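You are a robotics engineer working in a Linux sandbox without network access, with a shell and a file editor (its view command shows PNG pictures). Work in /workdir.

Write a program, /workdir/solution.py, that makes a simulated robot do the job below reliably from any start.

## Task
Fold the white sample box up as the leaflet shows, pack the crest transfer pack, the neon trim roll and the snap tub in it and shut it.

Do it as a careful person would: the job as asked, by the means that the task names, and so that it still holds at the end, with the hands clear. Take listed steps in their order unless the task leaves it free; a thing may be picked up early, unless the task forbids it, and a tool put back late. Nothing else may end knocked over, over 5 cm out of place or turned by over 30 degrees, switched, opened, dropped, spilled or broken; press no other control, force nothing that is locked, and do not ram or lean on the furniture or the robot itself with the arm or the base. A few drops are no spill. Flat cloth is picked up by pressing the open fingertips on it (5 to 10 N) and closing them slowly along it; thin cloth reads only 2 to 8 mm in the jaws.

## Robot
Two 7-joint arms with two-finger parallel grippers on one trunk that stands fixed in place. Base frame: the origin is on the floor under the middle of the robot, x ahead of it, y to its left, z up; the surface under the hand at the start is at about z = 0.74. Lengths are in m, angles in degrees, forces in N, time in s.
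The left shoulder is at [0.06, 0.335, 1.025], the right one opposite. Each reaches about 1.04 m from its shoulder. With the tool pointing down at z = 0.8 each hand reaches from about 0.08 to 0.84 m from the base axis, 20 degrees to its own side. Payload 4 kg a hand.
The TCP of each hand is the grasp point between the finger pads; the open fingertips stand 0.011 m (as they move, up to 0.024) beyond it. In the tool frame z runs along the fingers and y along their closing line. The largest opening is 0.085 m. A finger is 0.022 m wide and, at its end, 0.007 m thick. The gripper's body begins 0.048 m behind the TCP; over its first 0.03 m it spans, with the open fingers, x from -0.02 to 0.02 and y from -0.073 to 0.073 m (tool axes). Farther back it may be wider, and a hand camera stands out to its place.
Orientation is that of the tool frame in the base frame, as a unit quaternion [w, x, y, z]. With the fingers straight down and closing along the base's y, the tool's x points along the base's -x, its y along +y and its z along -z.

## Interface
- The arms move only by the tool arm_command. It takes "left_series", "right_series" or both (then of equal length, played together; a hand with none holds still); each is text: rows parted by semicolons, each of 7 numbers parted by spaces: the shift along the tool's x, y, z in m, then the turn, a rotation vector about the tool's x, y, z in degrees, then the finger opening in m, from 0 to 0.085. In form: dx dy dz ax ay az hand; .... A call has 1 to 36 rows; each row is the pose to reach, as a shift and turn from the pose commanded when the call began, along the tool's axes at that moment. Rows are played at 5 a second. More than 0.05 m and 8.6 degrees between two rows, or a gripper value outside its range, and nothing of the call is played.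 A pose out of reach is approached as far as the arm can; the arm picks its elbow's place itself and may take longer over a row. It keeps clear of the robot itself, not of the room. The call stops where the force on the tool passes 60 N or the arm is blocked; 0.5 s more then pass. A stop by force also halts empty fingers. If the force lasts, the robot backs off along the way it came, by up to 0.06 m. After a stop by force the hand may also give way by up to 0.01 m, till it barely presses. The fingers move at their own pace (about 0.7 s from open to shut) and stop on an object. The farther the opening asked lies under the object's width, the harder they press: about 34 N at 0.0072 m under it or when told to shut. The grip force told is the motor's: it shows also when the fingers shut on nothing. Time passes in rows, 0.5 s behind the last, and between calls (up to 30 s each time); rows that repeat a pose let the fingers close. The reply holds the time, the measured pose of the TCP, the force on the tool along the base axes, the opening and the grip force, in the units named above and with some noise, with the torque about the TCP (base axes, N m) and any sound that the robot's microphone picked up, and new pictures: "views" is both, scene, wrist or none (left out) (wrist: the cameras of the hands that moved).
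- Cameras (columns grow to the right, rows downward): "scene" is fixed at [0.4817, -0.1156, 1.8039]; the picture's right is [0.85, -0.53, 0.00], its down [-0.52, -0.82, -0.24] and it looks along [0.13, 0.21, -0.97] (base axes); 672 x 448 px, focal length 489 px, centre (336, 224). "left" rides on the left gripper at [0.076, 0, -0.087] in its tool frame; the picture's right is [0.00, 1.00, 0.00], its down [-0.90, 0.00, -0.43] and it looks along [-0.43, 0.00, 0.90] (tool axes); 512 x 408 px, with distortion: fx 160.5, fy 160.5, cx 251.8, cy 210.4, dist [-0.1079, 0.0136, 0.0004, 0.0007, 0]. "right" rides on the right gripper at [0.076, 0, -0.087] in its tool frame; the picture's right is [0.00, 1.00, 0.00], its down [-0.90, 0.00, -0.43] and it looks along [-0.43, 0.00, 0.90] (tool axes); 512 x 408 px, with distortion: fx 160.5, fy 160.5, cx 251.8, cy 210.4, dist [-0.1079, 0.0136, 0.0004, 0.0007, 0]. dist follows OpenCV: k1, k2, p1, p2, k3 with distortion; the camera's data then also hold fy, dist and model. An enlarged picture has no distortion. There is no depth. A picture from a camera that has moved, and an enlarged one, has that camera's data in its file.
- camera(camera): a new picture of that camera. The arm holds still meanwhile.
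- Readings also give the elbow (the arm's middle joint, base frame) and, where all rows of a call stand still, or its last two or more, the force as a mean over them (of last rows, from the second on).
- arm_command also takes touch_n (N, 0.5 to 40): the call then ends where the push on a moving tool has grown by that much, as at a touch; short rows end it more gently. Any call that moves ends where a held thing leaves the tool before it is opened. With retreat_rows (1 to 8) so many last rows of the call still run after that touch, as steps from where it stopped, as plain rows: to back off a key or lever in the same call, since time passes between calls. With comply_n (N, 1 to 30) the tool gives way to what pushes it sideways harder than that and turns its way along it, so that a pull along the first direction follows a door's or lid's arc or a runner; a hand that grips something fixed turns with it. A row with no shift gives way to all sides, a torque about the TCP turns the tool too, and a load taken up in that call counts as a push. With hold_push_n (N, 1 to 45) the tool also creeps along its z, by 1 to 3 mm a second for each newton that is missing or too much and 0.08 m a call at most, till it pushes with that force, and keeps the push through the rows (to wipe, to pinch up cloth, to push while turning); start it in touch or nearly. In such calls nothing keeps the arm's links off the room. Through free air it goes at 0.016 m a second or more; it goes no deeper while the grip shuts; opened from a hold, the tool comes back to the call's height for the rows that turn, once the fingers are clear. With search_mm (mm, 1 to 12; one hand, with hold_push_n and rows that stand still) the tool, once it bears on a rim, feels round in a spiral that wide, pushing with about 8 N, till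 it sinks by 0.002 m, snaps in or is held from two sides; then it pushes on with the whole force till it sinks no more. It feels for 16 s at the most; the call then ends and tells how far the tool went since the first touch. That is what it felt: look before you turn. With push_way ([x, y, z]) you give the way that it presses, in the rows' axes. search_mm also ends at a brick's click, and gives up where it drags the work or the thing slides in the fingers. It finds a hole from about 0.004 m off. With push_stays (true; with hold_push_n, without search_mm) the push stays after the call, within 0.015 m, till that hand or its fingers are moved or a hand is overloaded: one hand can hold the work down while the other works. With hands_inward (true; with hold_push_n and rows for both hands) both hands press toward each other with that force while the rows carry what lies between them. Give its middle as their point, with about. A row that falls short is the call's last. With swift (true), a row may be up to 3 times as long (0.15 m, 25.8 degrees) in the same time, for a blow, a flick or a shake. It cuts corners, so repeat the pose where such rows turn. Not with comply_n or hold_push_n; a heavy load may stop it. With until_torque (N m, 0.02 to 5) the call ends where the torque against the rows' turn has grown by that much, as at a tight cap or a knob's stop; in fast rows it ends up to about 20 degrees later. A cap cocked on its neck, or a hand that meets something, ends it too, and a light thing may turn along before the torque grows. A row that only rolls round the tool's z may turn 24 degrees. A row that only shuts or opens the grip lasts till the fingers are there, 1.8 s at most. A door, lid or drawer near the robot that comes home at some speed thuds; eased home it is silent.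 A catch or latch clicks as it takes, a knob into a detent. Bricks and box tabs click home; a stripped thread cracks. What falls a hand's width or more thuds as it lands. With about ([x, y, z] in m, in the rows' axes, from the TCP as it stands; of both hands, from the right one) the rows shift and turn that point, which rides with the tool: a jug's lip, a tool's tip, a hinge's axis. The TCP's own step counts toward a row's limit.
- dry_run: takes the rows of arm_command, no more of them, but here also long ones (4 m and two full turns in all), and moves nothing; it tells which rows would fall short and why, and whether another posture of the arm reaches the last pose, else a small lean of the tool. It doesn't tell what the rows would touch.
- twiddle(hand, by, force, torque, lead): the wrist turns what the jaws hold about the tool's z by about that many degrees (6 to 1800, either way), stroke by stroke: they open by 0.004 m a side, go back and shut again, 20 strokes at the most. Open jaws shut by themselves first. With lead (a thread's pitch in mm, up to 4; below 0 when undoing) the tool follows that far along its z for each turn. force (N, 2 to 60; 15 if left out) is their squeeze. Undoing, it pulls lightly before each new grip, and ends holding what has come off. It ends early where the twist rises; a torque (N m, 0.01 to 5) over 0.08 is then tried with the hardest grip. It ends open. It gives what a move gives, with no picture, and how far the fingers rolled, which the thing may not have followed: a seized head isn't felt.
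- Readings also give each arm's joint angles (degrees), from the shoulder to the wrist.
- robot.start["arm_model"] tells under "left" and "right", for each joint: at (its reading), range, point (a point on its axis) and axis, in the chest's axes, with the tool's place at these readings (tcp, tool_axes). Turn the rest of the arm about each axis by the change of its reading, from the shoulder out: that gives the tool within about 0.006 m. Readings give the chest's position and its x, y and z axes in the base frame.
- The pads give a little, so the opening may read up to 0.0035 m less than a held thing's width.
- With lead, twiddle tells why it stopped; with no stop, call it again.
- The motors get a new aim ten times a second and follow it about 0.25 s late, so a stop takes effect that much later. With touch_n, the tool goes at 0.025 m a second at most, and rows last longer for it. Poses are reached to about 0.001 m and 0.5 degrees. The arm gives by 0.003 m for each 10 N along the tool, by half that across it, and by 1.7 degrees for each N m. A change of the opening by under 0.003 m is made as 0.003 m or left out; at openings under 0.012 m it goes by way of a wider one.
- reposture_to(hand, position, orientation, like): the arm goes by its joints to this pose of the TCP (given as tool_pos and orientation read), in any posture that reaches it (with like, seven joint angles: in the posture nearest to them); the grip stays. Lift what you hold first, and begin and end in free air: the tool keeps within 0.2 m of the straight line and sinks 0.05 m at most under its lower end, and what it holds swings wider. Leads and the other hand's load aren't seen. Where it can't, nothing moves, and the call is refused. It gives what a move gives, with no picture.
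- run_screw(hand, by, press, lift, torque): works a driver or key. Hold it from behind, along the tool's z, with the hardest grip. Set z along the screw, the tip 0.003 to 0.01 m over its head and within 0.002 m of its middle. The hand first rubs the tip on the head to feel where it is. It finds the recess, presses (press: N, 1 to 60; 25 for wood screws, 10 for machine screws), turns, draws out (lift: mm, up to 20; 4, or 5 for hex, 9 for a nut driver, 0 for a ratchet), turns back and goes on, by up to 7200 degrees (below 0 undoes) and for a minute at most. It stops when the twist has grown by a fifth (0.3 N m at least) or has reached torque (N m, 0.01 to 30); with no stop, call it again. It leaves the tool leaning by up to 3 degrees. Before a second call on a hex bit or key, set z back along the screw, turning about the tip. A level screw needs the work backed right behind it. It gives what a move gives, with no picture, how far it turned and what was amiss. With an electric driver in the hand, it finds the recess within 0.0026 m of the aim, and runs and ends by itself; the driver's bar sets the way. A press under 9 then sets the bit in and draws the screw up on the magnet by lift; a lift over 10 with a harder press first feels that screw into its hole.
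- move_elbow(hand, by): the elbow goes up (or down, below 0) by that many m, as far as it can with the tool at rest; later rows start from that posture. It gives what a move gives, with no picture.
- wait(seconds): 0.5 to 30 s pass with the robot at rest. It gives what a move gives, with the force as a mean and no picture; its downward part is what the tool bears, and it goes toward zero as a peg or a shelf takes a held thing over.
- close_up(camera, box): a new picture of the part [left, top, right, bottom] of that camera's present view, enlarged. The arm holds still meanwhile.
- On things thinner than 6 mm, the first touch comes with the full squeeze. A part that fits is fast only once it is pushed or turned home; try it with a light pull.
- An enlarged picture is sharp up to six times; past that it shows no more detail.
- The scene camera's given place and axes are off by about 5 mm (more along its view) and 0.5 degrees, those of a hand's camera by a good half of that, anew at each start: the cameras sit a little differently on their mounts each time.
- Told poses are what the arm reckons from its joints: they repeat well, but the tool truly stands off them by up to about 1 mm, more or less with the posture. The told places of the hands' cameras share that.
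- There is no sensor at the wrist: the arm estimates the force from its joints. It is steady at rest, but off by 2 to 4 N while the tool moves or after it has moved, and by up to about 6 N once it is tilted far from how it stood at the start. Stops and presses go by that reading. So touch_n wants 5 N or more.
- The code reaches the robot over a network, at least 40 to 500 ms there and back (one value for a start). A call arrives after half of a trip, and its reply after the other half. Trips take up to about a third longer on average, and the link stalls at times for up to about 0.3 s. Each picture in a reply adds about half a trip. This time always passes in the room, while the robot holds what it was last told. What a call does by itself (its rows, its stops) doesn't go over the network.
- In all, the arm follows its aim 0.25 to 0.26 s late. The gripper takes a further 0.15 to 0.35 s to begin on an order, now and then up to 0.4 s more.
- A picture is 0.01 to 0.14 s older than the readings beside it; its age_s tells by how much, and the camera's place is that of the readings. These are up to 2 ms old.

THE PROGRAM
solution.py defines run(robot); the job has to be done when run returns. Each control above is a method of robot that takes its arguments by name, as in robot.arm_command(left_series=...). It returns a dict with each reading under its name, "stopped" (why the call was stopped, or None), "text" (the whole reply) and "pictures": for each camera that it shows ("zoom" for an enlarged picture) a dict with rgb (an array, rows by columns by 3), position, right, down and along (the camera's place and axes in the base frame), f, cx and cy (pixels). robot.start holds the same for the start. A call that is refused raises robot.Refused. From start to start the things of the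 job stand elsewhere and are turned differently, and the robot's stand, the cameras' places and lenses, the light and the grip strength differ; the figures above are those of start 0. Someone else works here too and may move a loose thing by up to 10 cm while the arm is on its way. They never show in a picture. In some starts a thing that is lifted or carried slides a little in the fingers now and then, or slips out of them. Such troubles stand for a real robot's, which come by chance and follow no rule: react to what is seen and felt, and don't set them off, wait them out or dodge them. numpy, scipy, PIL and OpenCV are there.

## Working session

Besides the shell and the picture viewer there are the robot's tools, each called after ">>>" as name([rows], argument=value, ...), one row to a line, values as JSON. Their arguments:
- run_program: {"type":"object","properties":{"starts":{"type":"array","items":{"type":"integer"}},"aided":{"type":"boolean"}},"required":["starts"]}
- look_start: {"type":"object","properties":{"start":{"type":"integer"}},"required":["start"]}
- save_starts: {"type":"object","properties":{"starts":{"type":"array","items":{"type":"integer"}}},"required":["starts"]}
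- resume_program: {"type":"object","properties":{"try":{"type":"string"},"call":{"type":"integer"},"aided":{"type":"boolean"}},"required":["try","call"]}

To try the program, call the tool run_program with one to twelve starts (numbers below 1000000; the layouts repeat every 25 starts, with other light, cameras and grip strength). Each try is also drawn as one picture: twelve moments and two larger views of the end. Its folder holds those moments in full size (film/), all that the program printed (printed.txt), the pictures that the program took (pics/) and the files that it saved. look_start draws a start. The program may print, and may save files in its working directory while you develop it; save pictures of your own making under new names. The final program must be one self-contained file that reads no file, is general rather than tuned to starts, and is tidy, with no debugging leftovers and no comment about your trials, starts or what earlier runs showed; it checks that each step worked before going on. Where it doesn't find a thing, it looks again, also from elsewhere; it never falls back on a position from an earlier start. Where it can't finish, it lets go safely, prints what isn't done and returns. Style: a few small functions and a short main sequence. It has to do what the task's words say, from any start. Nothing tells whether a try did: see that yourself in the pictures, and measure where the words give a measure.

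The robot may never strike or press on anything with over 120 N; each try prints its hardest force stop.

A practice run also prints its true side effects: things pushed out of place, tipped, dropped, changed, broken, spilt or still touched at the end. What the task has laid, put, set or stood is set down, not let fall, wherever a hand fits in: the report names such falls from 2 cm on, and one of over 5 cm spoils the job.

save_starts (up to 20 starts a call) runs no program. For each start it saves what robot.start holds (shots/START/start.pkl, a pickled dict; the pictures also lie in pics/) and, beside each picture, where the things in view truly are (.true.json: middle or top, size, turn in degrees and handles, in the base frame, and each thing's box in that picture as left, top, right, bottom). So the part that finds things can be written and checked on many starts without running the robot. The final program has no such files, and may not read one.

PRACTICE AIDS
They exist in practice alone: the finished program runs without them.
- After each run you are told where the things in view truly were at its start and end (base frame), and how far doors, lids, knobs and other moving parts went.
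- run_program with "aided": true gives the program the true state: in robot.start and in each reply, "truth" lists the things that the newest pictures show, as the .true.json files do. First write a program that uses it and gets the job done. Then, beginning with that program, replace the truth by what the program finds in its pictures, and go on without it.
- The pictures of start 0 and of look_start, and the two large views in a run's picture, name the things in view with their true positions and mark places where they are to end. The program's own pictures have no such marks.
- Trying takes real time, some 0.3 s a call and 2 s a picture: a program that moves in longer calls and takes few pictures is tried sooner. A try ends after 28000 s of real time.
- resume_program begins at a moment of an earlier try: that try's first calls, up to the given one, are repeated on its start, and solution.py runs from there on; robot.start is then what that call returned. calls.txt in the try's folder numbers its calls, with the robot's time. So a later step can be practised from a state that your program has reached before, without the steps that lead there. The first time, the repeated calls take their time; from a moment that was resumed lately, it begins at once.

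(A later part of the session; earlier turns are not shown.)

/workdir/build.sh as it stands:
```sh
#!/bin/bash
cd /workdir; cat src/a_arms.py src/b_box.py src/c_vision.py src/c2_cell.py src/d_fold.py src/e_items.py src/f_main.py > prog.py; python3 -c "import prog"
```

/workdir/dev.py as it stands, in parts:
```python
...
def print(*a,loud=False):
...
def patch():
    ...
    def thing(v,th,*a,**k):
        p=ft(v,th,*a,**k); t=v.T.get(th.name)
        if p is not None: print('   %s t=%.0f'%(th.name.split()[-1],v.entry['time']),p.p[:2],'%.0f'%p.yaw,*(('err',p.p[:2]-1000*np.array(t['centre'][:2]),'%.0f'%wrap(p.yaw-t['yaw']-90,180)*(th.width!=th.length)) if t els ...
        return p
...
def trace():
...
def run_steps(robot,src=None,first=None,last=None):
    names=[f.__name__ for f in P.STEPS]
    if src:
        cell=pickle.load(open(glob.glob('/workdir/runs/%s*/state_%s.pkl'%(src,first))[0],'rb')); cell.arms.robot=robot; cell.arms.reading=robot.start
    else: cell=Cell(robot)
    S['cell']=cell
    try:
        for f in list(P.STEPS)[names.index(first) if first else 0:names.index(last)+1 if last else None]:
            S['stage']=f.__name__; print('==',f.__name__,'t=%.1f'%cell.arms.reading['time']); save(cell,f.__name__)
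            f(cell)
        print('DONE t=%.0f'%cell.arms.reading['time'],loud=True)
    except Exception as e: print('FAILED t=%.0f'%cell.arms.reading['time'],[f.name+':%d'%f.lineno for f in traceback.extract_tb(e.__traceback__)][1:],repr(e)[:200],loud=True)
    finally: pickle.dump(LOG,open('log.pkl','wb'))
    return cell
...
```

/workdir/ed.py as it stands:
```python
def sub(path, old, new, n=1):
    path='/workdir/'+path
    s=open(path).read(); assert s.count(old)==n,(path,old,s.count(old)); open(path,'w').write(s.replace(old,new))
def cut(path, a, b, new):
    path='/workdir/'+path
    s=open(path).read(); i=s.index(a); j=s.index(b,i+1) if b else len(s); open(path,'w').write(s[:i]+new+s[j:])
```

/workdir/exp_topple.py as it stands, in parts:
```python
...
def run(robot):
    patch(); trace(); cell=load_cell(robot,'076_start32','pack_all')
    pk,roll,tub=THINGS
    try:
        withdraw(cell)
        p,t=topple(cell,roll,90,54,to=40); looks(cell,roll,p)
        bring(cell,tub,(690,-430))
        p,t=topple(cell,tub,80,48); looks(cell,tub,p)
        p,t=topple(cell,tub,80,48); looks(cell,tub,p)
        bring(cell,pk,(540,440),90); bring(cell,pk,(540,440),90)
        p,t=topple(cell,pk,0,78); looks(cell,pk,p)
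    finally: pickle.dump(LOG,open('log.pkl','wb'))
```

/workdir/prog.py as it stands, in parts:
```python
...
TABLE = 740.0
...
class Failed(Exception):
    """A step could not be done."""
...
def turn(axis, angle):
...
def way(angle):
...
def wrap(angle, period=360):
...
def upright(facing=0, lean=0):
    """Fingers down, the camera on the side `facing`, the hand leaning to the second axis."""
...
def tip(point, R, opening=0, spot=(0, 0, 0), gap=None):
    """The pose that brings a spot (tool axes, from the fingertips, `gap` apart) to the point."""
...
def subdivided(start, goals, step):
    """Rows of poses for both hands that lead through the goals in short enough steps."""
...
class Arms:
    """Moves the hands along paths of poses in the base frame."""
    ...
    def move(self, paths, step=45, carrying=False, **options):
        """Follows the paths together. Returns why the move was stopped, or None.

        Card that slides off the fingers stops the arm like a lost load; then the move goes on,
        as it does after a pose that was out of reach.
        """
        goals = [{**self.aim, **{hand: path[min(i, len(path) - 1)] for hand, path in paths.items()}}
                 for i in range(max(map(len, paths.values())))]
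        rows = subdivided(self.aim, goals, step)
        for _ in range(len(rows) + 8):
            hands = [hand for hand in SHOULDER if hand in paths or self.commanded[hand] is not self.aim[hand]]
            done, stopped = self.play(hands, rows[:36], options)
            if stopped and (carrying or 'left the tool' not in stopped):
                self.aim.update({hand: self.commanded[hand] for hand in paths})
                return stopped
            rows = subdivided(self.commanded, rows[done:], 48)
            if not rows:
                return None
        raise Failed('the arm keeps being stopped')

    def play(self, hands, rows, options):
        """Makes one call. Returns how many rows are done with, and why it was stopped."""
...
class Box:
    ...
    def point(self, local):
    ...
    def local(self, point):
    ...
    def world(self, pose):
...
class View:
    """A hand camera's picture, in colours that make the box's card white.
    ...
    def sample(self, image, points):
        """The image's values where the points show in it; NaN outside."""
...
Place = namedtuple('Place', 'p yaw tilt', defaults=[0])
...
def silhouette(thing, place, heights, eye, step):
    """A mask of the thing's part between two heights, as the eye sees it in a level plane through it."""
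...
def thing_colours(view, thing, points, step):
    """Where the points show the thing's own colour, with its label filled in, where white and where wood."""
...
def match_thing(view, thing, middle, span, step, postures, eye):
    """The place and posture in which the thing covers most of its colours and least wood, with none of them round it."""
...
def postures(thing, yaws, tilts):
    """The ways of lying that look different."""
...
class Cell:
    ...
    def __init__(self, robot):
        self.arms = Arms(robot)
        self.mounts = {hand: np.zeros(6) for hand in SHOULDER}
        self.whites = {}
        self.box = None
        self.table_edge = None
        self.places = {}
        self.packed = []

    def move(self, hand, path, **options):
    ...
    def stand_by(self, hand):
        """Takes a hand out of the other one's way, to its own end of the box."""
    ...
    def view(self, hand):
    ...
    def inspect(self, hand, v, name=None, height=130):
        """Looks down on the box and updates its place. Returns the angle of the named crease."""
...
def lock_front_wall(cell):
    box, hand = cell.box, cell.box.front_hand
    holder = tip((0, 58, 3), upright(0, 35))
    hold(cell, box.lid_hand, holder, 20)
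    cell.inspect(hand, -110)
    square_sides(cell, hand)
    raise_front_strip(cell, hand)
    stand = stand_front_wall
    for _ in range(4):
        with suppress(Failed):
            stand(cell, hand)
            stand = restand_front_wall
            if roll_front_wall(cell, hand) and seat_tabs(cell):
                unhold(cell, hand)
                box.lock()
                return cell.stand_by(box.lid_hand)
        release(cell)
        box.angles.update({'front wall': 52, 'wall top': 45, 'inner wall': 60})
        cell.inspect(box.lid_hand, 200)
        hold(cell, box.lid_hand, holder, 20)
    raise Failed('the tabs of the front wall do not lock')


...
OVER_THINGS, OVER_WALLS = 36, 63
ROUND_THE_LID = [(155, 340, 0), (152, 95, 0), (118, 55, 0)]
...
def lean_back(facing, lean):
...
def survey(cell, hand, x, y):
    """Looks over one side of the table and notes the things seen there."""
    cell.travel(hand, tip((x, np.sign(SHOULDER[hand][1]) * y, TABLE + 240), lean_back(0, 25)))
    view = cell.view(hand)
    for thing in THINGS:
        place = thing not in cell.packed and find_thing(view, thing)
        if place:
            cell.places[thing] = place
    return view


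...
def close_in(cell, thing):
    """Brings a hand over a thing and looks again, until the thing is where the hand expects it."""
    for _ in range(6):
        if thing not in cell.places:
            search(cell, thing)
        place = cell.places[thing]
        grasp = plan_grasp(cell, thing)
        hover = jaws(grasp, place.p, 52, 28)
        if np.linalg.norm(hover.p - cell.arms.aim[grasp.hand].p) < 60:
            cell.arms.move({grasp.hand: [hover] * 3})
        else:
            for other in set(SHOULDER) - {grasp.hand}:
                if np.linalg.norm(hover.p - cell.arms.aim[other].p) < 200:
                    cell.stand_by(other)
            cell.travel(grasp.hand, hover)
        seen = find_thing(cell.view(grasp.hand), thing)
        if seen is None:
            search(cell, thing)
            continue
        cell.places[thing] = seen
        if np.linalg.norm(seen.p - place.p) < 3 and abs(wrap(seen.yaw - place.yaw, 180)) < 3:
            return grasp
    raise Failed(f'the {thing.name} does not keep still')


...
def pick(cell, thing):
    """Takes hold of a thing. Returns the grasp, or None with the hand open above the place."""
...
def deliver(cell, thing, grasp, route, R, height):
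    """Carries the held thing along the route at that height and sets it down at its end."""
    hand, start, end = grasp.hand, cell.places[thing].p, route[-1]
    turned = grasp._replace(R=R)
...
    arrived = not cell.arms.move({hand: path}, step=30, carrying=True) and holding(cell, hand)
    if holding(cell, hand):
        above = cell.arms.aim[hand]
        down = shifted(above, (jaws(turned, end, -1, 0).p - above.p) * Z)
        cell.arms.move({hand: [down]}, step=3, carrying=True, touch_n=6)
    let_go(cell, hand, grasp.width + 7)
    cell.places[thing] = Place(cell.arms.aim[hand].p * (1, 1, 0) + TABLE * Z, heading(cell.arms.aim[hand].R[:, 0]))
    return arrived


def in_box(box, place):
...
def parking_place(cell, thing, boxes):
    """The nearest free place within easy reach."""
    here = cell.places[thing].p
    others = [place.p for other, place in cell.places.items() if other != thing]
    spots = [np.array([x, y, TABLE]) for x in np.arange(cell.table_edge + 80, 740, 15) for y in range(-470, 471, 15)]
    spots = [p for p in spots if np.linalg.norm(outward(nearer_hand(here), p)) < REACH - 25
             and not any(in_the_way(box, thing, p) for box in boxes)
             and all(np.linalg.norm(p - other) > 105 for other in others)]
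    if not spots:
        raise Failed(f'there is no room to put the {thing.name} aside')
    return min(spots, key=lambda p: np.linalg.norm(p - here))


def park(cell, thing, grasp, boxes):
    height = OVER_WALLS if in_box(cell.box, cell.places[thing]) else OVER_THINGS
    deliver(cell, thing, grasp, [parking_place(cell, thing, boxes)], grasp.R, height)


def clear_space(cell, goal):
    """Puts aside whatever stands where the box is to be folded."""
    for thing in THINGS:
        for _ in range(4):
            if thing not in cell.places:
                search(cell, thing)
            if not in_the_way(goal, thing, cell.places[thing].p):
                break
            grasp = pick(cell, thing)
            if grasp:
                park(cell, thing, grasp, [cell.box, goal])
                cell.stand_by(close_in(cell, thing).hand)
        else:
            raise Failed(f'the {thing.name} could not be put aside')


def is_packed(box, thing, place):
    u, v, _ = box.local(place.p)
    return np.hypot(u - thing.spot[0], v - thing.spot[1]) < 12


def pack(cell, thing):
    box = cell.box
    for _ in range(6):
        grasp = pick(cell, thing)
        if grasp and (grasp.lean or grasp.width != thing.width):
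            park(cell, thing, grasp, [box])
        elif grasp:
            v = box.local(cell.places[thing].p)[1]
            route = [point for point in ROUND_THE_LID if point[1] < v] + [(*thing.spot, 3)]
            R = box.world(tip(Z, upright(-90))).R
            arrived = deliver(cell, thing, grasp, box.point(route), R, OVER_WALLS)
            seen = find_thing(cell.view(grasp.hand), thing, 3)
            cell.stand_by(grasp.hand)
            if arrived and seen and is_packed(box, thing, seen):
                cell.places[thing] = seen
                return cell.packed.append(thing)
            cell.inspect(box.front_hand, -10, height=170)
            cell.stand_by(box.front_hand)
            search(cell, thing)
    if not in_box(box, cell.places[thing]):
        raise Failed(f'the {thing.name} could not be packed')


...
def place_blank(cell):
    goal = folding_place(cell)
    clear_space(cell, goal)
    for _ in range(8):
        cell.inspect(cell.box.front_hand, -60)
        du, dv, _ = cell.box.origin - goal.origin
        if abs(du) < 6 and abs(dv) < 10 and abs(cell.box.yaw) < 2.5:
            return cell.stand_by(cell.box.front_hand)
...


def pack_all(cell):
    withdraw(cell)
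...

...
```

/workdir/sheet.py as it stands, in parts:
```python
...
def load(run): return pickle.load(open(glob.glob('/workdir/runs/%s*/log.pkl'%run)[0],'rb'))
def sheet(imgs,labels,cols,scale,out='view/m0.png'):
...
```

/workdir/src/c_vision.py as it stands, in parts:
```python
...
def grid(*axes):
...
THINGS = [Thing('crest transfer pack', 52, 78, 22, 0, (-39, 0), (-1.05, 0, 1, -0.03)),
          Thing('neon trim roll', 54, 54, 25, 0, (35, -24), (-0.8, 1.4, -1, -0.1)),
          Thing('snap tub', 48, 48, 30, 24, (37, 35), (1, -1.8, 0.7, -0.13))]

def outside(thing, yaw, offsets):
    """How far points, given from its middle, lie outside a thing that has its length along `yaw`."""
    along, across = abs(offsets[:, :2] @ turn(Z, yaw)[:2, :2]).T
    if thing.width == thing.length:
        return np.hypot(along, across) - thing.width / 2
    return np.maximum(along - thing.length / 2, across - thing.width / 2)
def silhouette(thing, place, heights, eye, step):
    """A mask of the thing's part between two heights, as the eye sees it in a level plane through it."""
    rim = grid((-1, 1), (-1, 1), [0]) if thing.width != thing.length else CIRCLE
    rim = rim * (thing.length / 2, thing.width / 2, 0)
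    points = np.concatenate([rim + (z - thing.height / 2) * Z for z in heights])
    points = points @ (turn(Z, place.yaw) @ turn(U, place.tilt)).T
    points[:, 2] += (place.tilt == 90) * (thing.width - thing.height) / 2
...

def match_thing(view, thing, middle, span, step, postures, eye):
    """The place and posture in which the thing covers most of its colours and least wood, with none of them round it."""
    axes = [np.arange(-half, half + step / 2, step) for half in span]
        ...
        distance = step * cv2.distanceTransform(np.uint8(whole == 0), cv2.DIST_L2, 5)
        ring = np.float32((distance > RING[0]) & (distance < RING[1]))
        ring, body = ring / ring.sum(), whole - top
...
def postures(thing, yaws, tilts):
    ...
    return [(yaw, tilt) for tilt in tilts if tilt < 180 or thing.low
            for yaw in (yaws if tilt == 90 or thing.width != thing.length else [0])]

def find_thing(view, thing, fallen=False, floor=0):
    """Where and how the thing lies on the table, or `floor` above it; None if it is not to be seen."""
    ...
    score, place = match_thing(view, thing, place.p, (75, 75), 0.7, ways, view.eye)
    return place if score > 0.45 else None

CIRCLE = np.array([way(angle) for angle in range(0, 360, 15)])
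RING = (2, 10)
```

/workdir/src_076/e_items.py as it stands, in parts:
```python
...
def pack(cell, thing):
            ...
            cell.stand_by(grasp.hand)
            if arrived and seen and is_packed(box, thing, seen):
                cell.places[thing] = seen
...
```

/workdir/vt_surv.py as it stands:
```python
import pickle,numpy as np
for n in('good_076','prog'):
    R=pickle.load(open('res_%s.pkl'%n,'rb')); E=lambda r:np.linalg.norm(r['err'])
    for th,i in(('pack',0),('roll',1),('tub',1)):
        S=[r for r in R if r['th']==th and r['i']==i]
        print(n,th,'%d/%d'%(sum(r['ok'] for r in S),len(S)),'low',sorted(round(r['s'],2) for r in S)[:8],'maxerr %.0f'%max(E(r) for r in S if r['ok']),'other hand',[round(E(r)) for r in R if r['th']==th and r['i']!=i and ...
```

```bash
cd /workdir && python3 - <<'EOF'
from ed import *
v='src/c_vision.py'
cut(v,'    return place if score > 0.45 else None',None,'    return place if score > (0.5 if fallen else 0.4) else None\n')
sub(v,"(distance > RING[0]) & (distance < RING[1])","(distance > 2) & (distance < 10)")
sub(v,"""    rim = grid((-1, 1), (-1, 1), [0]) if thing.width != thing.length else CIRCLE
    rim = rim * (thing.length / 2, thing.width / 2, 0)
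""","""    rim = [way(angle) for angle in range(0, 360, 15)] if is_round(thing) else grid((-1, 1), (-1, 1), [0])
    rim = np.multiply(rim, (thing.length / 2, thing.width / 2, 0))
""")
sub(v,"def outside(thing","def is_round(thing):\n    return thing.width == thing.length\n\n\ndef outside(thing")
sub(v,"    if thing.width == thing.length:\n","    if is_round(thing):\n")
sub(v,"tilt == 90 or thing.width != thing.length","tilt == 90 or not is_round(thing)")
sub(v,'"""The place and posture in which the thing covers most of its colours and least wood, with none of them round it."""','"""The place and posture in which the thing covers most of its colours, with none of them round it."""')
sub('src/c2_cell.py',"        self.packed = []\n","        self.fallen, self.packed = set(), set()\n")
e='src/e_items.py'
sub(e,"and find_thing(view, thing)","and find_thing(view, thing, thing in cell.fallen)")
sub(e,"""    if thing.width == thing.length:
        ways = [(heading""","""    if place.tilt == 90:
        ways = ways[1:]
    elif is_round(thing):
        ways = [(heading""")
sub(e,"seen = find_thing(cell.view(grasp.hand), thing)\n","seen = find_thing(cell.view(grasp.hand), thing, thing in cell.fallen)\n")
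sub(e,"""        if np.linalg.norm(seen.p - place.p) < 3 and abs(wrap(seen.yaw - place.yaw, 180)) < 3:
""","""        turned = abs(wrap(seen.yaw - place.yaw, 180)) + abs(seen.tilt - place.tilt)
        if np.linalg.norm(seen.p - place.p) < 3 and turned < 3.5:
""")
sub(e,"""    return arrived
""","""    if not arrived:
        cell.fallen.add(thing)
    return arrived
""")
sub(e,"cell.table_edge + 80, 740","cell.table_edge + 100, 740")
cut(e,"def park(","def clear_space",'''def park(cell, thing, grasp, boxes):
    """Sets the held thing down at a free place.

    One that lay on its side is tipped onto its base there or, if its top faces the robot, turned round for that.
    """
    place, R = cell.places[thing], grasp.R
    if place.tilt == 90 and not grasp.lean:
        R = upright(-135) if thing.low and way(place.yaw - 90) @ R[:, 0] < 0 else lean_back(0, 50)
    height = OVER_WALLS if thing in cell.fallen else OVER_THINGS
    deliver(cell, thing, grasp, [parking_place(cell, thing, boxes)], R, height)


''')
sub(e,"        for _ in range(4):\n            if thing not in","        for _ in range(8):\n            if thing not in")
sub(e,"v - thing.spot[1]) < 12","v - thing.spot[1]) < 14")
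cut(e,"def pack(",None,'''def pack(cell, thing):
    """A thing that cannot go into the box as it is held is first put where it can be taken better."""
    box = cell.box
    for _ in range(12):
        grasp = pick(cell, thing)
        if grasp and (grasp.lean or grasp.width != thing.width or cell.places[thing].tilt == 90):
            park(cell, thing, grasp, [box])
        elif grasp:
            v = box.local(cell.places[thing].p)[1]
            route = [point for point in ROUND_THE_LID if point[1] < v] + [(*thing.spot, 3)]
            R = box.world(tip(Z, upright(-90))).R
            arrived = deliver(cell, thing, grasp, box.point(route), R, OVER_WALLS)
            seen = find_thing(cell.view(grasp.hand), thing, thing in cell.fallen, 3)
            cell.places[thing] = seen or cell.places[thing]
            cell.stand_by(grasp.hand)
            if arrived and is_packed(box, thing, cell.places[thing]):
                return cell.packed.add(thing)
            cell.inspect(box.front_hand, -10, height=170)
            cell.stand_by(box.front_hand)
    if not in_box(box, cell.places[thing]):
        raise Failed(f'the {thing.name} could not be packed')
''')
sub('src/a_arms.py',"""            done, stopped = self.play(hands, rows[:36], options)
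""","""            lead = subdivided(self.commanded, rows[:1], 48)[:-1]
            done, stopped = self.play(hands, (lead + rows)[:36], options)
""")
sub('src/a_arms.py',"""            rows = subdivided(self.commanded, rows[done:], 48)
""","""            rows = rows[max(done - len(lead), 0 if stopped else 1):]
""")
s=open('dev.py').read()
s=s.replace("p.p[:2],'%.0f'%p.yaw,","p.p[:2],'%.0f t%d'%(p.yaw,p.tilt),").replace("    S['cell']=cell\n","    S['cell']=cell\n    if not hasattr(cell,'fallen'): cell.fallen,cell.packed=set(),set()\n    S.get('prepare',lambda c:0)(cell)\n")
open('dev.py','w').write(s)
EOF
./build.sh; sed -n '/def deliver/,/^def in_box/p' prog.py
```

```text
def deliver(cell, thing, grasp, route, R, height):
    """Carries the held thing along the route at that height and sets it down at its end."""
    hand, start, end = grasp.hand, cell.places[thing].p, route[-1]
    turned = grasp._replace(R=R)
    path = [jaws(grasp, start, height, -SQUEEZE)]
    path += [jaws(turned, point, height + TABLE - point[2], -SQUEEZE) for point in route]
    path += [jaws(turned, end, 14, -SQUEEZE)]
    arrived = not cell.arms.move({hand: path}, step=30, carrying=True) and holding(cell, hand)
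    if holding(cell, hand):
        above = cell.arms.aim[hand]
        down = shifted(above, (jaws(turned, end, -1, 0).p - above.p) * Z)
        cell.arms.move({hand: [down]}, step=3, carrying=True, touch_n=6)
    let_go(cell, hand, grasp.width + 7)
    cell.places[thing] = Place(cell.arms.aim[hand].p * (1, 1, 0) + TABLE * Z, heading(cell.arms.aim[hand].R[:, 0]))
    if not arrived:
        cell.fallen.add(thing)
    return arrived


def in_box(box, place):
```

```bash
cd /workdir && python3 - <<'EOF'
from ed import *
sub('src/e_items.py',"if arrived and is_packed(box, thing, cell.places[thing]):","if arrived and seen and is_packed(box, thing, seen):")
EOF
./build.sh; tail -40 runs/081_start32/calls.txt | grep -v dry_run | tail -2; cat > solution.py <<'EOF'
import sys; sys.path.insert(0,'/workdir')
from dev import *
def run(robot):
    def prep(c): c.arms=Arms(robot); c.fallen=set(THINGS)
    S['prepare']=prep
    patch(); trace(); run_steps(robot,'076_start32','pack_all')
EOF
```

```text
378 754.1 s camera
379 757.0 s arm_command
```

>>> resume_program(try="081_start32", call=379, aided=true)

```text
start 32: the program ran to its end; ended at 851 s after 58 calls; force stops 0; side effects: none; picture: runs/082_start32/film.png
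truly, at the start (base frame, m): white sample box middle [0.663, -0.025, 0.741], turned 3.0 degrees; crest transfer pack middle [0.701, 0.414, 0.751], turned 136.0 degrees; white sample box inside top [0.663, -0.024, 0.743], turned 3.0 degrees; neon trim roll middle [0.551, -0.286, 0.752], turned 45.0 degrees; snap tub middle [0.726, -0.388, 0.755], turned -143.0 degrees; white sample box left front ear middle [0.558, -0.139, 0.741], turned to -0.0 degrees (shut 90.0, open 0.0); white sample box inner wall middle [0.671, -0.185, 0.741], turned to 0.0 degrees (shut 90.0, open 0.0); white sample box wall top middle [0.67, -0.158, 0.741], turned to -0.0 degrees (shut 90.0, open 0.0); white sample box front wall middle [0.669, -0.131, 0.741], turned to -0.0 degrees (shut 90.0, open 0.0); white sample box left side middle [0.552, -0.031, 0.741], turned to 0.0 degrees (shut 90.0, open 0.0); white sample box left lid wing middle [0.551, 0.178, 0.741], turned to 0.0 degrees (shut 90.0, open 0.0); white sample box left back ear middle [0.547, 0.074, 0.741], turned to 0.0 degrees (shut 90.0, open 0.0); white sample box lid middle [0.652, 0.181, 0.741], turned to 0.0 degrees (shut 90.0, open 0.0); white sample box right front ear middle [0.779, -0.127, 0.741], turned to -0.0 degrees (shut 90.0, open 0.0); white sample box back wall middle [0.657, 0.08, 0.741], turned to -0.0 degrees (shut 90.0, open 0.0); white sample box lid flap middle [0.647, 0.276, 0.741], turned to 0.0 degrees (shut 90.0, open 0.0)
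truly, at the end (base frame, m): 
truly, parts that move: white sample box left front ear turns from 90 (shut) to 0 (open) degrees: -0 at the start, -0 to -0 on the way, -0 at the end; white sample box inner wall turns from 90 (shut) to 0 (open) degrees: 0 at the start, 0 to 0 on the way, 0 at the end; white sample box wall top turns from 90 (shut) to 0 (open) degrees: -0 at the start, -0 to -0 on the way, -0 at the end; white sample box front wall turns from 90 (shut) to 0 (open) degrees: -0 at the start, -0 to -0 on the way, -0 at the end; white sample box left side turns from 90 (shut) to 0 (open) degrees: 0 at the start, 0 to 0 on the way, 0 at the end; white sample box left lid wing turns from 90 (shut) to 0 (open) degrees: 0 at the start, 0 to 0 on the way, 0 at the end; white sample box left back ear turns from 90 (shut) to 0 (open) degrees: 0 at the start, 0 to 0 on the way, 0 at the end; white sample box lid turns from 90 (shut) to 0 (open) degrees: 0 at the start, 0 to 0 on the way, 0 at the end
FAILED t=851 ['pack_all:1258', 'pack:1159', 'pick:1062', 'close_in:1053'] Failed('the neon trim roll does not keep still')
```

```bash
cd /workdir && cut -c1-150 runs/082_start32/detail.txt; cat > solution.py <<'EOF'
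import sys; sys.path.insert(0,'/workdir')
from dev import *
def run(robot):
    def prep(c):
        c.arms=Arms(robot); c.fallen={THINGS[2]}; c.packed=set(THINGS[:2])
        for t in THINGS[:2]: c.places[t]=Place(c.box.point((*t.spot,3)),90)
    S['prepare']=prep
    patch(); trace(); run_steps(robot,'076_start30','pack_all','pack_all')
EOF
grep -n " 67[6-9]\.[0-9] s" runs/077_start30/calls.txt
```

```text
== pack_all t=757.0
   pack t=765 [607.1 431.3] 122 t0
   pack t=772 [620.7 443.5] 117 t90
   pack t=776 [622.8 438.7] 120 t90
   pack t=778 [620.9 441.5] 120 t90
   pack t=781 [622.8 438.7] 120 t90
   pack t=784 [622.8 438.7] 120 t90
   t=795.4 ['deliver'] stopped in row 5 (left hand): the force on the tool changed by as much 
   pack t=800 [598.1 443.9] 90 t0
   pack t=805 [599.1 444.4] 90 t0
   pack t=827 [518.2 -54.4] 92 t0
   roll t=835 [ 615.  -319.3] 130 t90
   roll t=838 [ 606.9 -325.8] 0 t0
   roll t=842 [ 614.6 -319.4] 132 t90
   roll t=845 [ 607.6 -325.8] 0 t0
   roll t=848 [ 614.4 -319.4] 132 t90
   roll t=851 [ 607.6 -325.8] 0 t0
FAILED t=851 ['pack_all:1258', 'pack:1159', 'pick:1062', 'close_in:1053'] Failed('the neon trim roll does not keep still')
276:276 676.8 s arm_command
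277:277 679.2 s arm_command
278:278 679.6 s camera
```

```bash
cd /workdir && export OMP_NUM_THREADS=1 OPENBLAS_NUM_THREADS=1; cat > vt_amb.py <<'EOF'
import sys
from sheet import *
from prog import *
ims=[];ls=[]
for a in sys.argv[1:]:
    run,i,k=a.split(':'); e=load(run)[int(i)]; th=THINGS[int(k)]; v=View(e['pic'],e['mount'],e['white'])
    p=find_thing(v,th,True)
    print(a,[(t,s,*(lambda r:('%.2f'%r[0],r[1].yaw))(match_thing(v,th,p.p,(90,90),s,postures(th,range(0,360,15),[t]),v.eye))) for t in(0,90) for s in(1.5,.7)])
    ax=np.arange(-60,60,.5); pts=(p.p+grid(ax,ax,[th.height/2])).reshape(240,240,3)
    ims+=[np.uint8(np.nan_to_num(v.sample(v.colours,pts)).clip(0,1.2)*200),np.uint8(255*np.dstack(thing_colours(v,th,pts,.5)))]; ls+=[a,'']
sheet(ims,ls,6,1)
EOF
python3 vt_amb.py 082:0:0 082:2:0 082:3:0 082:8:1 082:9:1 076_start32:-7:1
```

```text
082:0:0 [(0, 1.5, '0.59', 120), (0, 0.7, '0.60', 120), (90, 1.5, '0.60', 120), (90, 0.7, '0.62', 120)]
082:2:0 [(0, 1.5, '0.61', 120), (0, 0.7, '0.65', 120), (90, 1.5, '0.86', 120), (90, 0.7, '0.89', 120)]
082:3:0 [(0, 1.5, '0.61', 120), (0, 0.7, '0.63', 120), (90, 1.5, '0.85', 120), (90, 0.7, '0.88', 120)]Traceback (most recent call last):
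  File "/workdir/vt_amb.py", line 8, in <module>
    print(a,[(t,s,*(lambda r:('%.2f'%r[0],r[1].yaw))(match_thing(v,th,p.p,(90,90),s,postures(th,range(0,360,15),[t]),v.eye))) for t in(0,90) for s in(1.5,.7)])
                                                                      ^^^
AttributeError: 'NoneType' object has no attribute 'p'
```

View /workdir/view/m0.png

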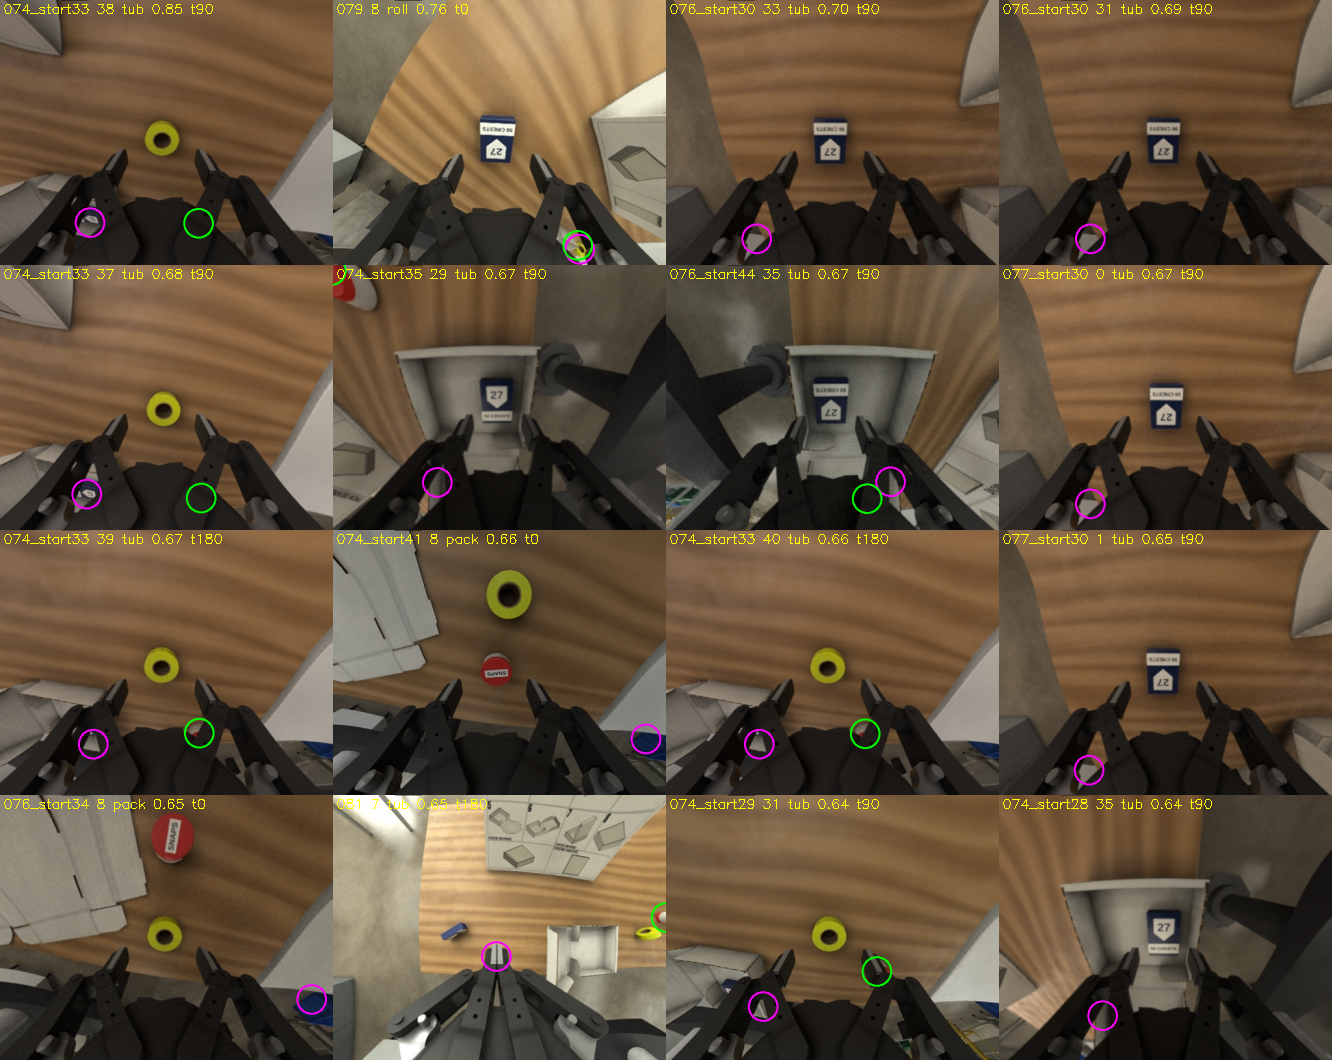

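```bash
cd /workdir && export OMP_NUM_THREADS=1 OPENBLAS_NUM_THREADS=1; rm view/m0.png; python3 vt_amb.py 082:0:0 082:2:0 082:3:0 082:9:1 082:10:1 077:11:1
```

```text
082:0:0 [(0, 1.5, '0.59', 120), (0, 0.7, '0.60', 120), (90, 1.5, '0.60', 120), (90, 0.7, '0.62', 120)]
082:2:0 [(0, 1.5, '0.61', 120), (0, 0.7, '0.65', 120), (90, 1.5, '0.86', 120), (90, 0.7, '0.89', 120)]
082:3:0 [(0, 1.5, '0.61', 120), (0, 0.7, '0.63', 120), (90, 1.5, '0.85', 120), (90, 0.7, '0.88', 120)]
082:9:1 [(0, 1.5, '0.77', 0), (0, 0.7, '0.78', 0), (90, 1.5, '0.90', 135), (90, 0.7, '0.94', 135)]
082:10:1 [(0, 1.5, '0.83', 0), (0, 0.7, '0.85', 0), (90, 1.5, '0.81', 120), (90, 0.7, '0.85', 135)]
077:11:1 [(0, 1.5, '0.93', 0), (0, 0.7, '0.96', 0), (90, 1.5, '0.73', 75), (90, 0.7, '0.78', 75)]
```

View /workdir/view/m0.png

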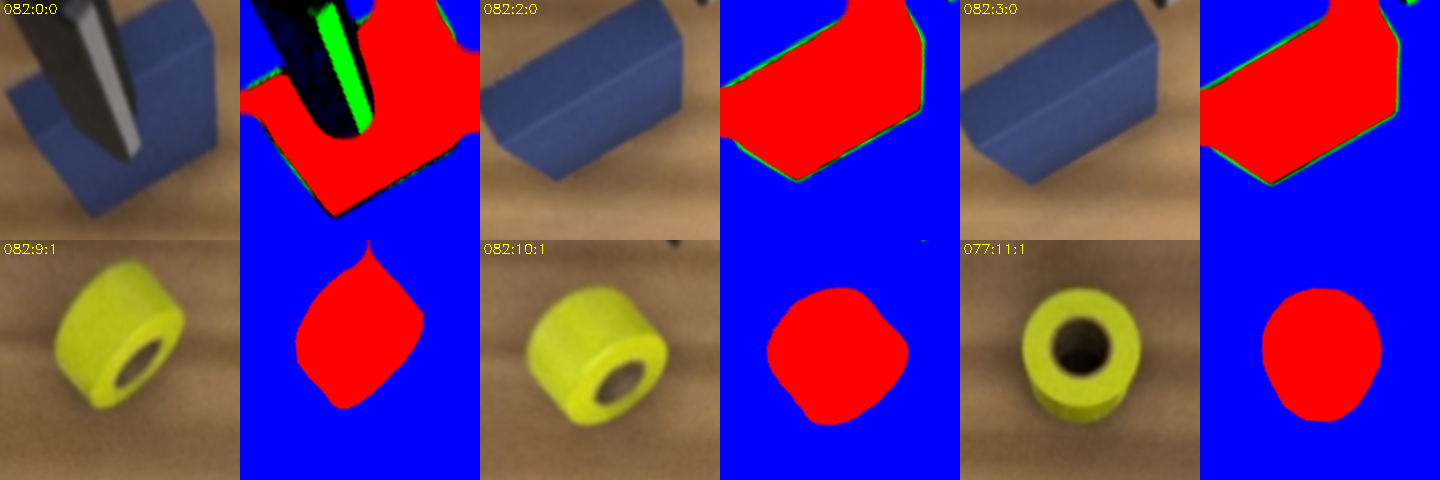

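```bash
cd /workdir && export OMP_NUM_THREADS=1 OPENBLAS_NUM_THREADS=1; cat > vt_amb.py <<'EOF'
import sys
from sheet import *
from prog import *
ims=[];ls=[]
for a in sys.argv[1:]:
    run,i,k=a.split(':'); e=load(run)[int(i)]; th=THINGS[int(k)]; v=View(e['pic'],e['mount'],e['white'])
    p=find_thing(v,th,True)
    for t in (0,90):
        q=p
        for _ in range(2): s,q=match_thing(v,th,q.p,(90,90),.7,postures(th,range(0,360 if th.low else 180,5),[t]),v.eye)
        ax=np.arange(-75,75.1,.5); pts=(q.p+grid(ax,ax,[th.height/2])).reshape(301,301,3)
        im=np.uint8(np.nan_to_num(v.sample(v.colours,pts)).clip(0,1.2)*200); m=silhouette(th,q,(0,th.height),v.eye,.5)
        im[cv2.morphologyEx(m,cv2.MORPH_GRADIENT,np.ones((2,2)))>0]=(255,0,255); ims.append(im); ls.append('%s t%d %.2f y%.0f'%(a,t,s,q.yaw))
sheet(ims,ls,4,1)
EOF
python3 vt_amb.py 082:10:1 082:2:0
```

```text
(no output)
```

View /workdir/view/m0.png

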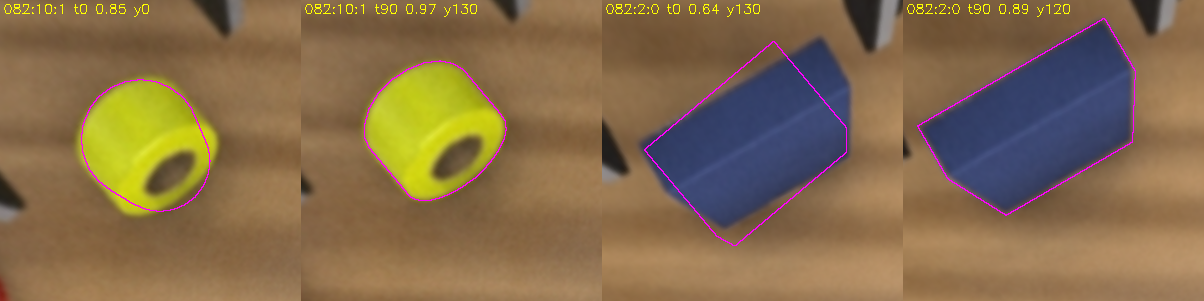

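```bash
cd /workdir && python3 - <<'EOF'
from ed import *
cut('src/c_vision.py','def match_thing(',None,'''def match_thing(view, thing, guess, span, step, turns, eye):
    """The place near the guess where the thing covers most of its colours, with none of them round it."""
    axes = [np.arange(-half, half + step / 2, step) for half in span]
    points = (guess.p + grid(*axes, [0])).reshape(len(axes[0]), -1, 3)
    tinted, white, wood = thing_colours(view, thing, points + thing.height / 2 * Z, step)
    fits = []
    for change in [0] if is_round(thing) and guess.tilt != 90 else turns:
        place = guess._replace(yaw=guess.yaw + change)
        top, whole = (silhouette(thing, place, (z, thing.height), eye, step) for z in (thing.low, 0))
        if thing.low and (eye - place.p) @ posture(place) @ Z < 0:
            top = top * (1 - silhouette(thing, place, (0, thing.low), eye, step))
        distance = step * cv2.distanceTransform(np.uint8(whole == 0), cv2.DIST_L2, 5)
        ring = np.float32((distance > 2) & (distance < 10))
        ring, body = ring / ring.sum(), whole - top
        weights = (tinted, top - top.sum() * ring), (white, body), (wood, body.sum() * ring - whole)
        score = (sum(cv2.filter2D(colour, -1, weight) for colour, weight in weights) - body.sum()) / whole.sum()
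        fits.append((score.max(), place._replace(p=points.reshape(-1, 3)[score.argmax()])))
    return max(fits, key=lambda fit: fit[0])


def find_thing(view, thing, fallen=False, floor=0):
    """Where and how the thing lies on the table, or `floor` above it; None if it is not to be seen."""
    def match(tilt):
        place, all_round = Place(np.array([680, 0, TABLE + floor]), 0, tilt), range(0, 360 if thing.low else 180, 15)
        _, place = match_thing(view, thing, place, (260, 720), 4, all_round, place.p + 1e5 * Z)
        for step, turns in ((1.5, all_round), (1.5, range(-20, 21, 5)), (0.7, np.arange(-6, 7, 1.5))):
            score, place = match_thing(view, thing, place, (84, 84), step, turns, view.eye)
        return score, place
    tilts = [0] + fallen * ([90, 180] if thing.low else [90])
    score, place = max(map(match, tilts), key=lambda fit: fit[0])
    return place if score > (0.5 if fallen else 0.4) else None
''')
sub('src/c_vision.py',"points @ (turn(Z, place.yaw) @ turn(U, place.tilt)).T","points @ posture(place).T")
sub('src/c_vision.py',"def outside(thing","def posture(place):\n    return turn(Z, place.yaw) @ turn(U, place.tilt)\n\n\ndef outside(thing")
sub('src/e_items.py',"way(place.yaw - 90) @ R[:, 0] < 0","R[:, 0] @ posture(place) @ Z < 0")
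EOF
./build.sh; cp prog.py progf.py; export OMP_NUM_THREADS=1 OPENBLAS_NUM_THREADS=1;  F="e['stage']=='survey_table'"; python3 vt_post.py prog "$F"; python3 vt_surv.py | tail -3 | cut -c1-100;  time timeout 480 python3 vt_post.py progf "e['run'][:3]>='076'";  python3 vt_rep.py progf | cut -c1-500
```

```text
prog pack 32/32 low [0.46, 0.54, 0.54, 0.54, 0.56, 0.57, 0.57, 0.58] maxerr 7 other hand [5, 13, 7, 
prog roll 30/32 low [0.35, 0.38, 0.52, 0.52, 0.57, 0.71, 0.8, 0.86] maxerr 7 other hand [1, 4, 4, 8,
prog tub 30/32 low [0.01, 0.25, 0.56, 0.67, 0.72, 0.76, 0.77, 0.77] maxerr 9 other hand [1, 5, 4, 7,
time 0.75
pack near 34/34 err 14.4 17.8 29.6 s 0.19 0.28 wrongtilt 34 yaw 22.5
pack box 20/20 err 13.9 23.7 27.1 s 0.38 0.47 wrongtilt 20 yaw 26.0
pack mid 17/47 err 9.8 20.3 24.8 s 0.38 0.57 wrongtilt 17 yaw 82.5
pack far 15/52 err 20.7 29.1 32.6 s 0.41 0.55 wrongtilt 15 yaw 81.0
  false [('076_start34', 8, 0.48, 90, 1), ('079', 3, 0.41, 90, 0), ('076_start31', 33, 0.4, 90, 0)]
  fallen 81:1(203,0.76,3,t90,y120) 81:2(183,0.89,2,t90,y122) 81:3(183,0.89,4,t90,y118) 81:4(183,0.84,2,t90,y118) 81:5(199,0.51,3,t90,y116) 81:6(236,0.89,3,t90,y120) 81:7(389,0.60,5,t90,y116) 81:8(373,0.23,5,t90,y305) 81:9(481,0.44,7,t90,y292)
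roll near 26/26 err 8.8 10.9 22.9 s 0.64 0.77 wrongtilt 26 
roll box 13/13 err 5.1 6.7 7.0 s 0.59 0.76 wrongtilt 13 
roll mid 19/42 err 8.9 17.7 20.8 s 0.51 0.78 wrongtilt 19 
roll far 9/41 err 22.3 24.1 25.5 s 0.52 0.76 wrongtilt 9 
  false [('079', 9, 0.22, 90, 0), ('077_start30', 14, 0.09, 90, 0), ('076_start32', 37, 0.04, 90, 0)]
  fallen 78:0(189,0.86,2,t90,y130) 78:1(164,0.95,2,t90,y132) 78:2(164,0.95,2,t90,y310) 78:3(165,0.93,2,t90,y308) 78:4(181,0.83,1,t90,y303) 78:5(218,0.94,1,t90,y132) 78:6(344,0.93,2,t90,y132) 78:7(368,0.92,1,t90,y131) 78:8(396,0.92,2,t90,y130) 78:9(245,0.94,2,t90,y315) 78:10(240,0.91,3,t90,y125) 78:11(236,0.33,3,t90,y138) 78:12(188,0.95,2,t90,y134) 78:13(255,0.90,2,t90,y125) 78:14(244,0.73,1,t90,y105) 78:15(263,0.87,1,t90,y134) 78:16(344,0.94,2,t90,y132) 78:17(369,0.90,1,t90,y131) 78:18(396,0.89,
tub near 0/48 err 0.0 0.0 0.0 s 0.00 0.00 wrongtilt 0 
tub box 0/6 err 0.0 0.0 0.0 s 0.00 0.00 wrongtilt 0 
tub mid 0/27 err 0.0 0.0 0.0 s 0.00 0.00 wrongtilt 0 
tub far 0/40 err 0.0 0.0 0.0 s 0.00 0.00 wrongtilt 0 
  false [('076_start30', 47, 0.43, 180, 1), ('076_start44', 31, 0.42, 180, 0), ('076_start30', 1, 0.42, 180, 1)]
  fallen 77:15(234,0.34,2,t180,y0) 77:17(355,0.31,520,t180,y0) 77:18(385,0.27,216,t180,y0) 77:19(401,0.45,5,t180,y0) 77:20(420,0.33,522,t180,y0) 78:10(189,0.39,1,t180,y0) 78:11(168,0.35,3,t180,y0) 78:12(167,0.59,5,t180,y0) 78:13(168,0.35,3,t180,y0) 78:14(184,0.33,4,t180,y0) 78:15(221,0.37,2,t180,y0) 78:16(374,0.48,4,t180,y0) 78:17(346,0.34,321,t180,y0) 78:18(474,0.59,10,t180,y0) 78:19(196,0.91,5,t180,y0) 79:0(179,0.80,5,t180,y0) 79:1(180,0.82,5,t180,y0) 79:2(181,0.78,5,t180,y0) 79:3(197,0.77,6,t
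real	6m12.727s
user	6m1.521s
sys	0m3.387s
```

>>> resume_program(try="077_start30", call=277, aided=true)

```text
start 30: the program ran to its end; ended at 741 s after 31 calls; force stops 0; side effects: none; picture: runs/083_start30/film.png
truly, at the start (base frame, m): white sample box middle [0.605, -0.087, 0.741], turned -14.0 degrees; crest transfer pack middle [0.805, 0.371, 0.751], turned 87.0 degrees; white sample box inside top [0.606, -0.085, 0.743], turned -14.0 degrees; neon trim roll middle [0.701, -0.373, 0.752], turned -72.0 degrees; snap tub middle [0.568, -0.292, 0.755], turned 94.0 degrees; white sample box left lid wing middle [0.558, 0.14, 0.741], turned to 0.0 degrees (shut 90.0, open 0.0); white sample box left back ear middle [0.523, 0.042, 0.741], turned to 0.0 degrees (shut 90.0, open 0.0); white sample box lid middle [0.655, 0.113, 0.741], turned to 0.0 degrees (shut 90.0, open 0.0); white sample box inner wall middle [0.567, -0.242, 0.741], turned to 0.0 degrees (shut 90.0, open 0.0); white sample box lid flap middle [0.678, 0.206, 0.741], turned to 0.0 degrees (shut 90.0, open 0.0); white sample box wall top middle [0.573, -0.216, 0.741], turned to -0.0 degrees (shut 90.0, open 0.0); white sample box back wall middle [0.631, 0.016, 0.741], turned to -0.0 degrees (shut 90.0, open 0.0); white sample box front wall middle [0.58, -0.19, 0.741], turned to -0.0 degrees (shut 90.0, open 0.0); white sample box left front ear middle [0.472, -0.165, 0.741], turned to -0.0 degrees (shut 90.0, open 0.0); white sample box left side middle [0.498, -0.061, 0.741], turned to 0.0 degrees (shut 90.0, open 0.0); white sample box right front ear middle [0.687, -0.218, 0.741], turned to -0.0 degrees (shut 90.0, open 0.0)
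truly, at the end (base frame, m): crest transfer pack middle [0.667, 0.37, 0.751], turned 89.0 degrees; neon trim roll middle [0.596, -0.074, 0.752], turned -161.0 degrees; snap tub middle [0.6, -0.013, 0.755], turned 12.0 degrees
truly, parts that move: white sample box left lid wing turns from 90 (shut) to 0 (open) degrees: 0 at the start, 0 to 92.7 on the way, 92.7 at the end; white sample box left back ear turns from 90 (shut) to 0 (open) degrees: 0 at the start, 0 to 88.6 on the way, 88.6 at the end; white sample box lid turns from 90 (shut) to 0 (open) degrees: 0 at the start, 0 to 2.8 on the way, 2.8 at the end; white sample box inner wall turns from 90 (shut) to 0 (open) degrees: 0 at the start, 0 to 88.4 on the way, 88.4 at the end; white sample box lid flap turns from 90 (shut) to 0 (open) degrees: 0 at the start, 0 to 50.7 on the way, 50.7 at the end; white sample box wall top turns from 90 (shut) to 0 (open) degrees: -0 at the start, -0 to 90.7 on the way, 90.7 at the end; white sample box back wall turns from 90 (shut) to 0 (open) degrees: -0 at the start, -0 to 37.6 on the way, 37.6 at the end; white sample box front wall turns from 90 (shut) to 0 (open) degrees: -0 at the start, -0 to 89.4 on the way, 89.4 at the end
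FAILED t=740 ['pack_all:1258', 'pack:1159', 'pick:1062', 'close_in:1047', 'search:992'] Failed('the crest transfer pack is not to be seen')
```

```bash
cd /workdir && cut -c1-150 runs/083_start30/detail.txt; cat > solution.py <<'EOF'
import sys; sys.path.insert(0,'/workdir')
from dev import *
def run(robot):
    def prep(c): c.arms=Arms(robot); c.fallen=set(THINGS)
    S['prepare']=prep
    patch(); trace(); run_steps(robot,'076_start32','pack_all')
EOF
```

```text
== pack_all t=684.4
   tub t=701 [600.  -10.8] 0 t0 err [0.  2.2] 
   tub t=711 [600.8 -10.3] 0 t0 err [0.8 2.7] 
   tub t=715 [600.7 -10.3] 0 t0 err [0.7 2.7] 
   RESYNC t=722 left [-1.5  1.   0.8] 0.6
   tub t=722 [600.8 -11.8] 0 t0 err [0.8 1.2] 
   tub t=726 [600.5 -11.5] 0 t0 err [0.5 1.5] 
   tub t=731 [601. -13.] 0 t0 err [1. 0.] 
   tub t=736 [599.7 -13. ] 0 t0 err [-0.3  0. ] 
FAILED t=740 ['pack_all:1258', 'pack:1159', 'pick:1062', 'close_in:1047', 'search:992'] Failed('the crest transfer pack is not to be seen')
```

>>> resume_program(try="081_start32", call=379, aided=true)

```text
start 32: the program ran to its end; ended at 944 s after 103 calls; force stops 0; side effects: none; picture: runs/084_start32/film.png
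truly, at the start (base frame, m): white sample box middle [0.663, -0.025, 0.741], turned 3.0 degrees; crest transfer pack middle [0.701, 0.414, 0.751], turned 136.0 degrees; white sample box inside top [0.663, -0.024, 0.743], turned 3.0 degrees; neon trim roll middle [0.551, -0.286, 0.752], turned 45.0 degrees; snap tub middle [0.726, -0.388, 0.755], turned -143.0 degrees; white sample box left front ear middle [0.558, -0.139, 0.741], turned to -0.0 degrees (shut 90.0, open 0.0); white sample box inner wall middle [0.671, -0.185, 0.741], turned to 0.0 degrees (shut 90.0, open 0.0); white sample box wall top middle [0.67, -0.158, 0.741], turned to -0.0 degrees (shut 90.0, open 0.0); white sample box front wall middle [0.669, -0.131, 0.741], turned to -0.0 degrees (shut 90.0, open 0.0); white sample box left side middle [0.552, -0.031, 0.741], turned to 0.0 degrees (shut 90.0, open 0.0); white sample box left lid wing middle [0.551, 0.178, 0.741], turned to 0.0 degrees (shut 90.0, open 0.0); white sample box left back ear middle [0.547, 0.074, 0.741], turned to 0.0 degrees (shut 90.0, open 0.0); white sample box lid middle [0.652, 0.181, 0.741], turned to 0.0 degrees (shut 90.0, open 0.0); white sample box right front ear middle [0.779, -0.127, 0.741], turned to -0.0 degrees (shut 90.0, open 0.0); white sample box back wall middle [0.657, 0.08, 0.741], turned to -0.0 degrees (shut 90.0, open 0.0); white sample box lid flap middle [0.647, 0.276, 0.741], turned to 0.0 degrees (shut 90.0, open 0.0)
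truly, at the end (base frame, m): white sample box middle [0.555, -0.056, 0.741], turned 1.0 degrees; crest transfer pack middle [0.515, -0.055, 0.754], turned 1.0 degrees; white sample box inside top [0.555, -0.054, 0.743], turned 1.0 degrees; neon trim roll middle [0.59, -0.079, 0.755], turned 134.0 degrees; snap tub middle [0.592, -0.02, 0.758], turned 35.0 degrees; white sample box lid flap middle [0.553, 0.178, 0.891], turned to 50.5 degrees (shut 90.0, open 0.0); white sample box lid middle [0.553, 0.121, 0.821], turned to 3.5 degrees (shut 90.0, open 0.0); white sample box wall top middle [0.556, -0.135, 0.789], turned to 91.6 degrees (shut 90.0, open 0.0); white sample box left lid wing middle [0.472, 0.111, 0.837], turned to 92.6 degrees (shut 90.0, open 0.0); white sample box right lid wing middle [0.635, 0.112, 0.837], turned to 91.3 degrees (shut 90.0, open 0.0); white sample box front wall middle [0.556, -0.138, 0.766], turned to 89.4 degrees (shut 90.0, open 0.0); white sample box inner wall middle [0.556, -0.131, 0.766], turned to 87.6 degrees (shut 90.0, open 0.0); white sample box back wall middle [0.554, 0.045, 0.756], turned to 37.6 degrees (shut 90.0, open 0.0); white sample box left side middle [0.468, -0.057, 0.766], turned to 89.4 degrees (shut 90.0, open 0.0); white sample box right side middle [0.642, -0.055, 0.766], turned to 89.4 degrees (shut 90.0, open 0.0); white sample box left back ear middle [0.495, 0.022, 0.766], turned to 89.4 degrees (shut 90.0, open 0.0)
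truly, parts that move: white sample box left front ear turns from 90 (shut) to 0 (open) degrees: -0 at the start, -0 to -0 on the way, -0 at the end; white sample box inner wall turns from 90 (shut) to 0 (open) degrees: 0 at the start, 0 to 87.6 on the way, 87.6 at the end; white sample box wall top turns from 90 (shut) to 0 (open) degrees: -0 at the start, -0 to 91.6 on the way, 91.6 at the end; white sample box front wall turns from 90 (shut) to 0 (open) degrees: -0 at the start, -0 to 89.4 on the way, 89.4 at the end; white sample box left side turns from 90 (shut) to 0 (open) degrees: 0 at the start, 0 to 89.4 on the way, 89.4 at the end; white sample box left lid wing turns from 90 (shut) to 0 (open) degrees: 0 at the start, 0 to 92.6 on the way, 92.6 at the end; white sample box left back ear turns from 90 (shut) to 0 (open) degrees: 0 at the start, 0 to 89.4 on the way, 89.4 at the end; white sample box lid turns from 90 (shut) to 0 (open) degrees: 0 at the start, 0 to 3.5 on the way, 3.5 at the end
FAILED t=944 ['pack_all:1258', 'pack:1159', 'pick:1062', 'close_in:1047', 'search:992'] Failed('the snap tub is not to be seen')
```

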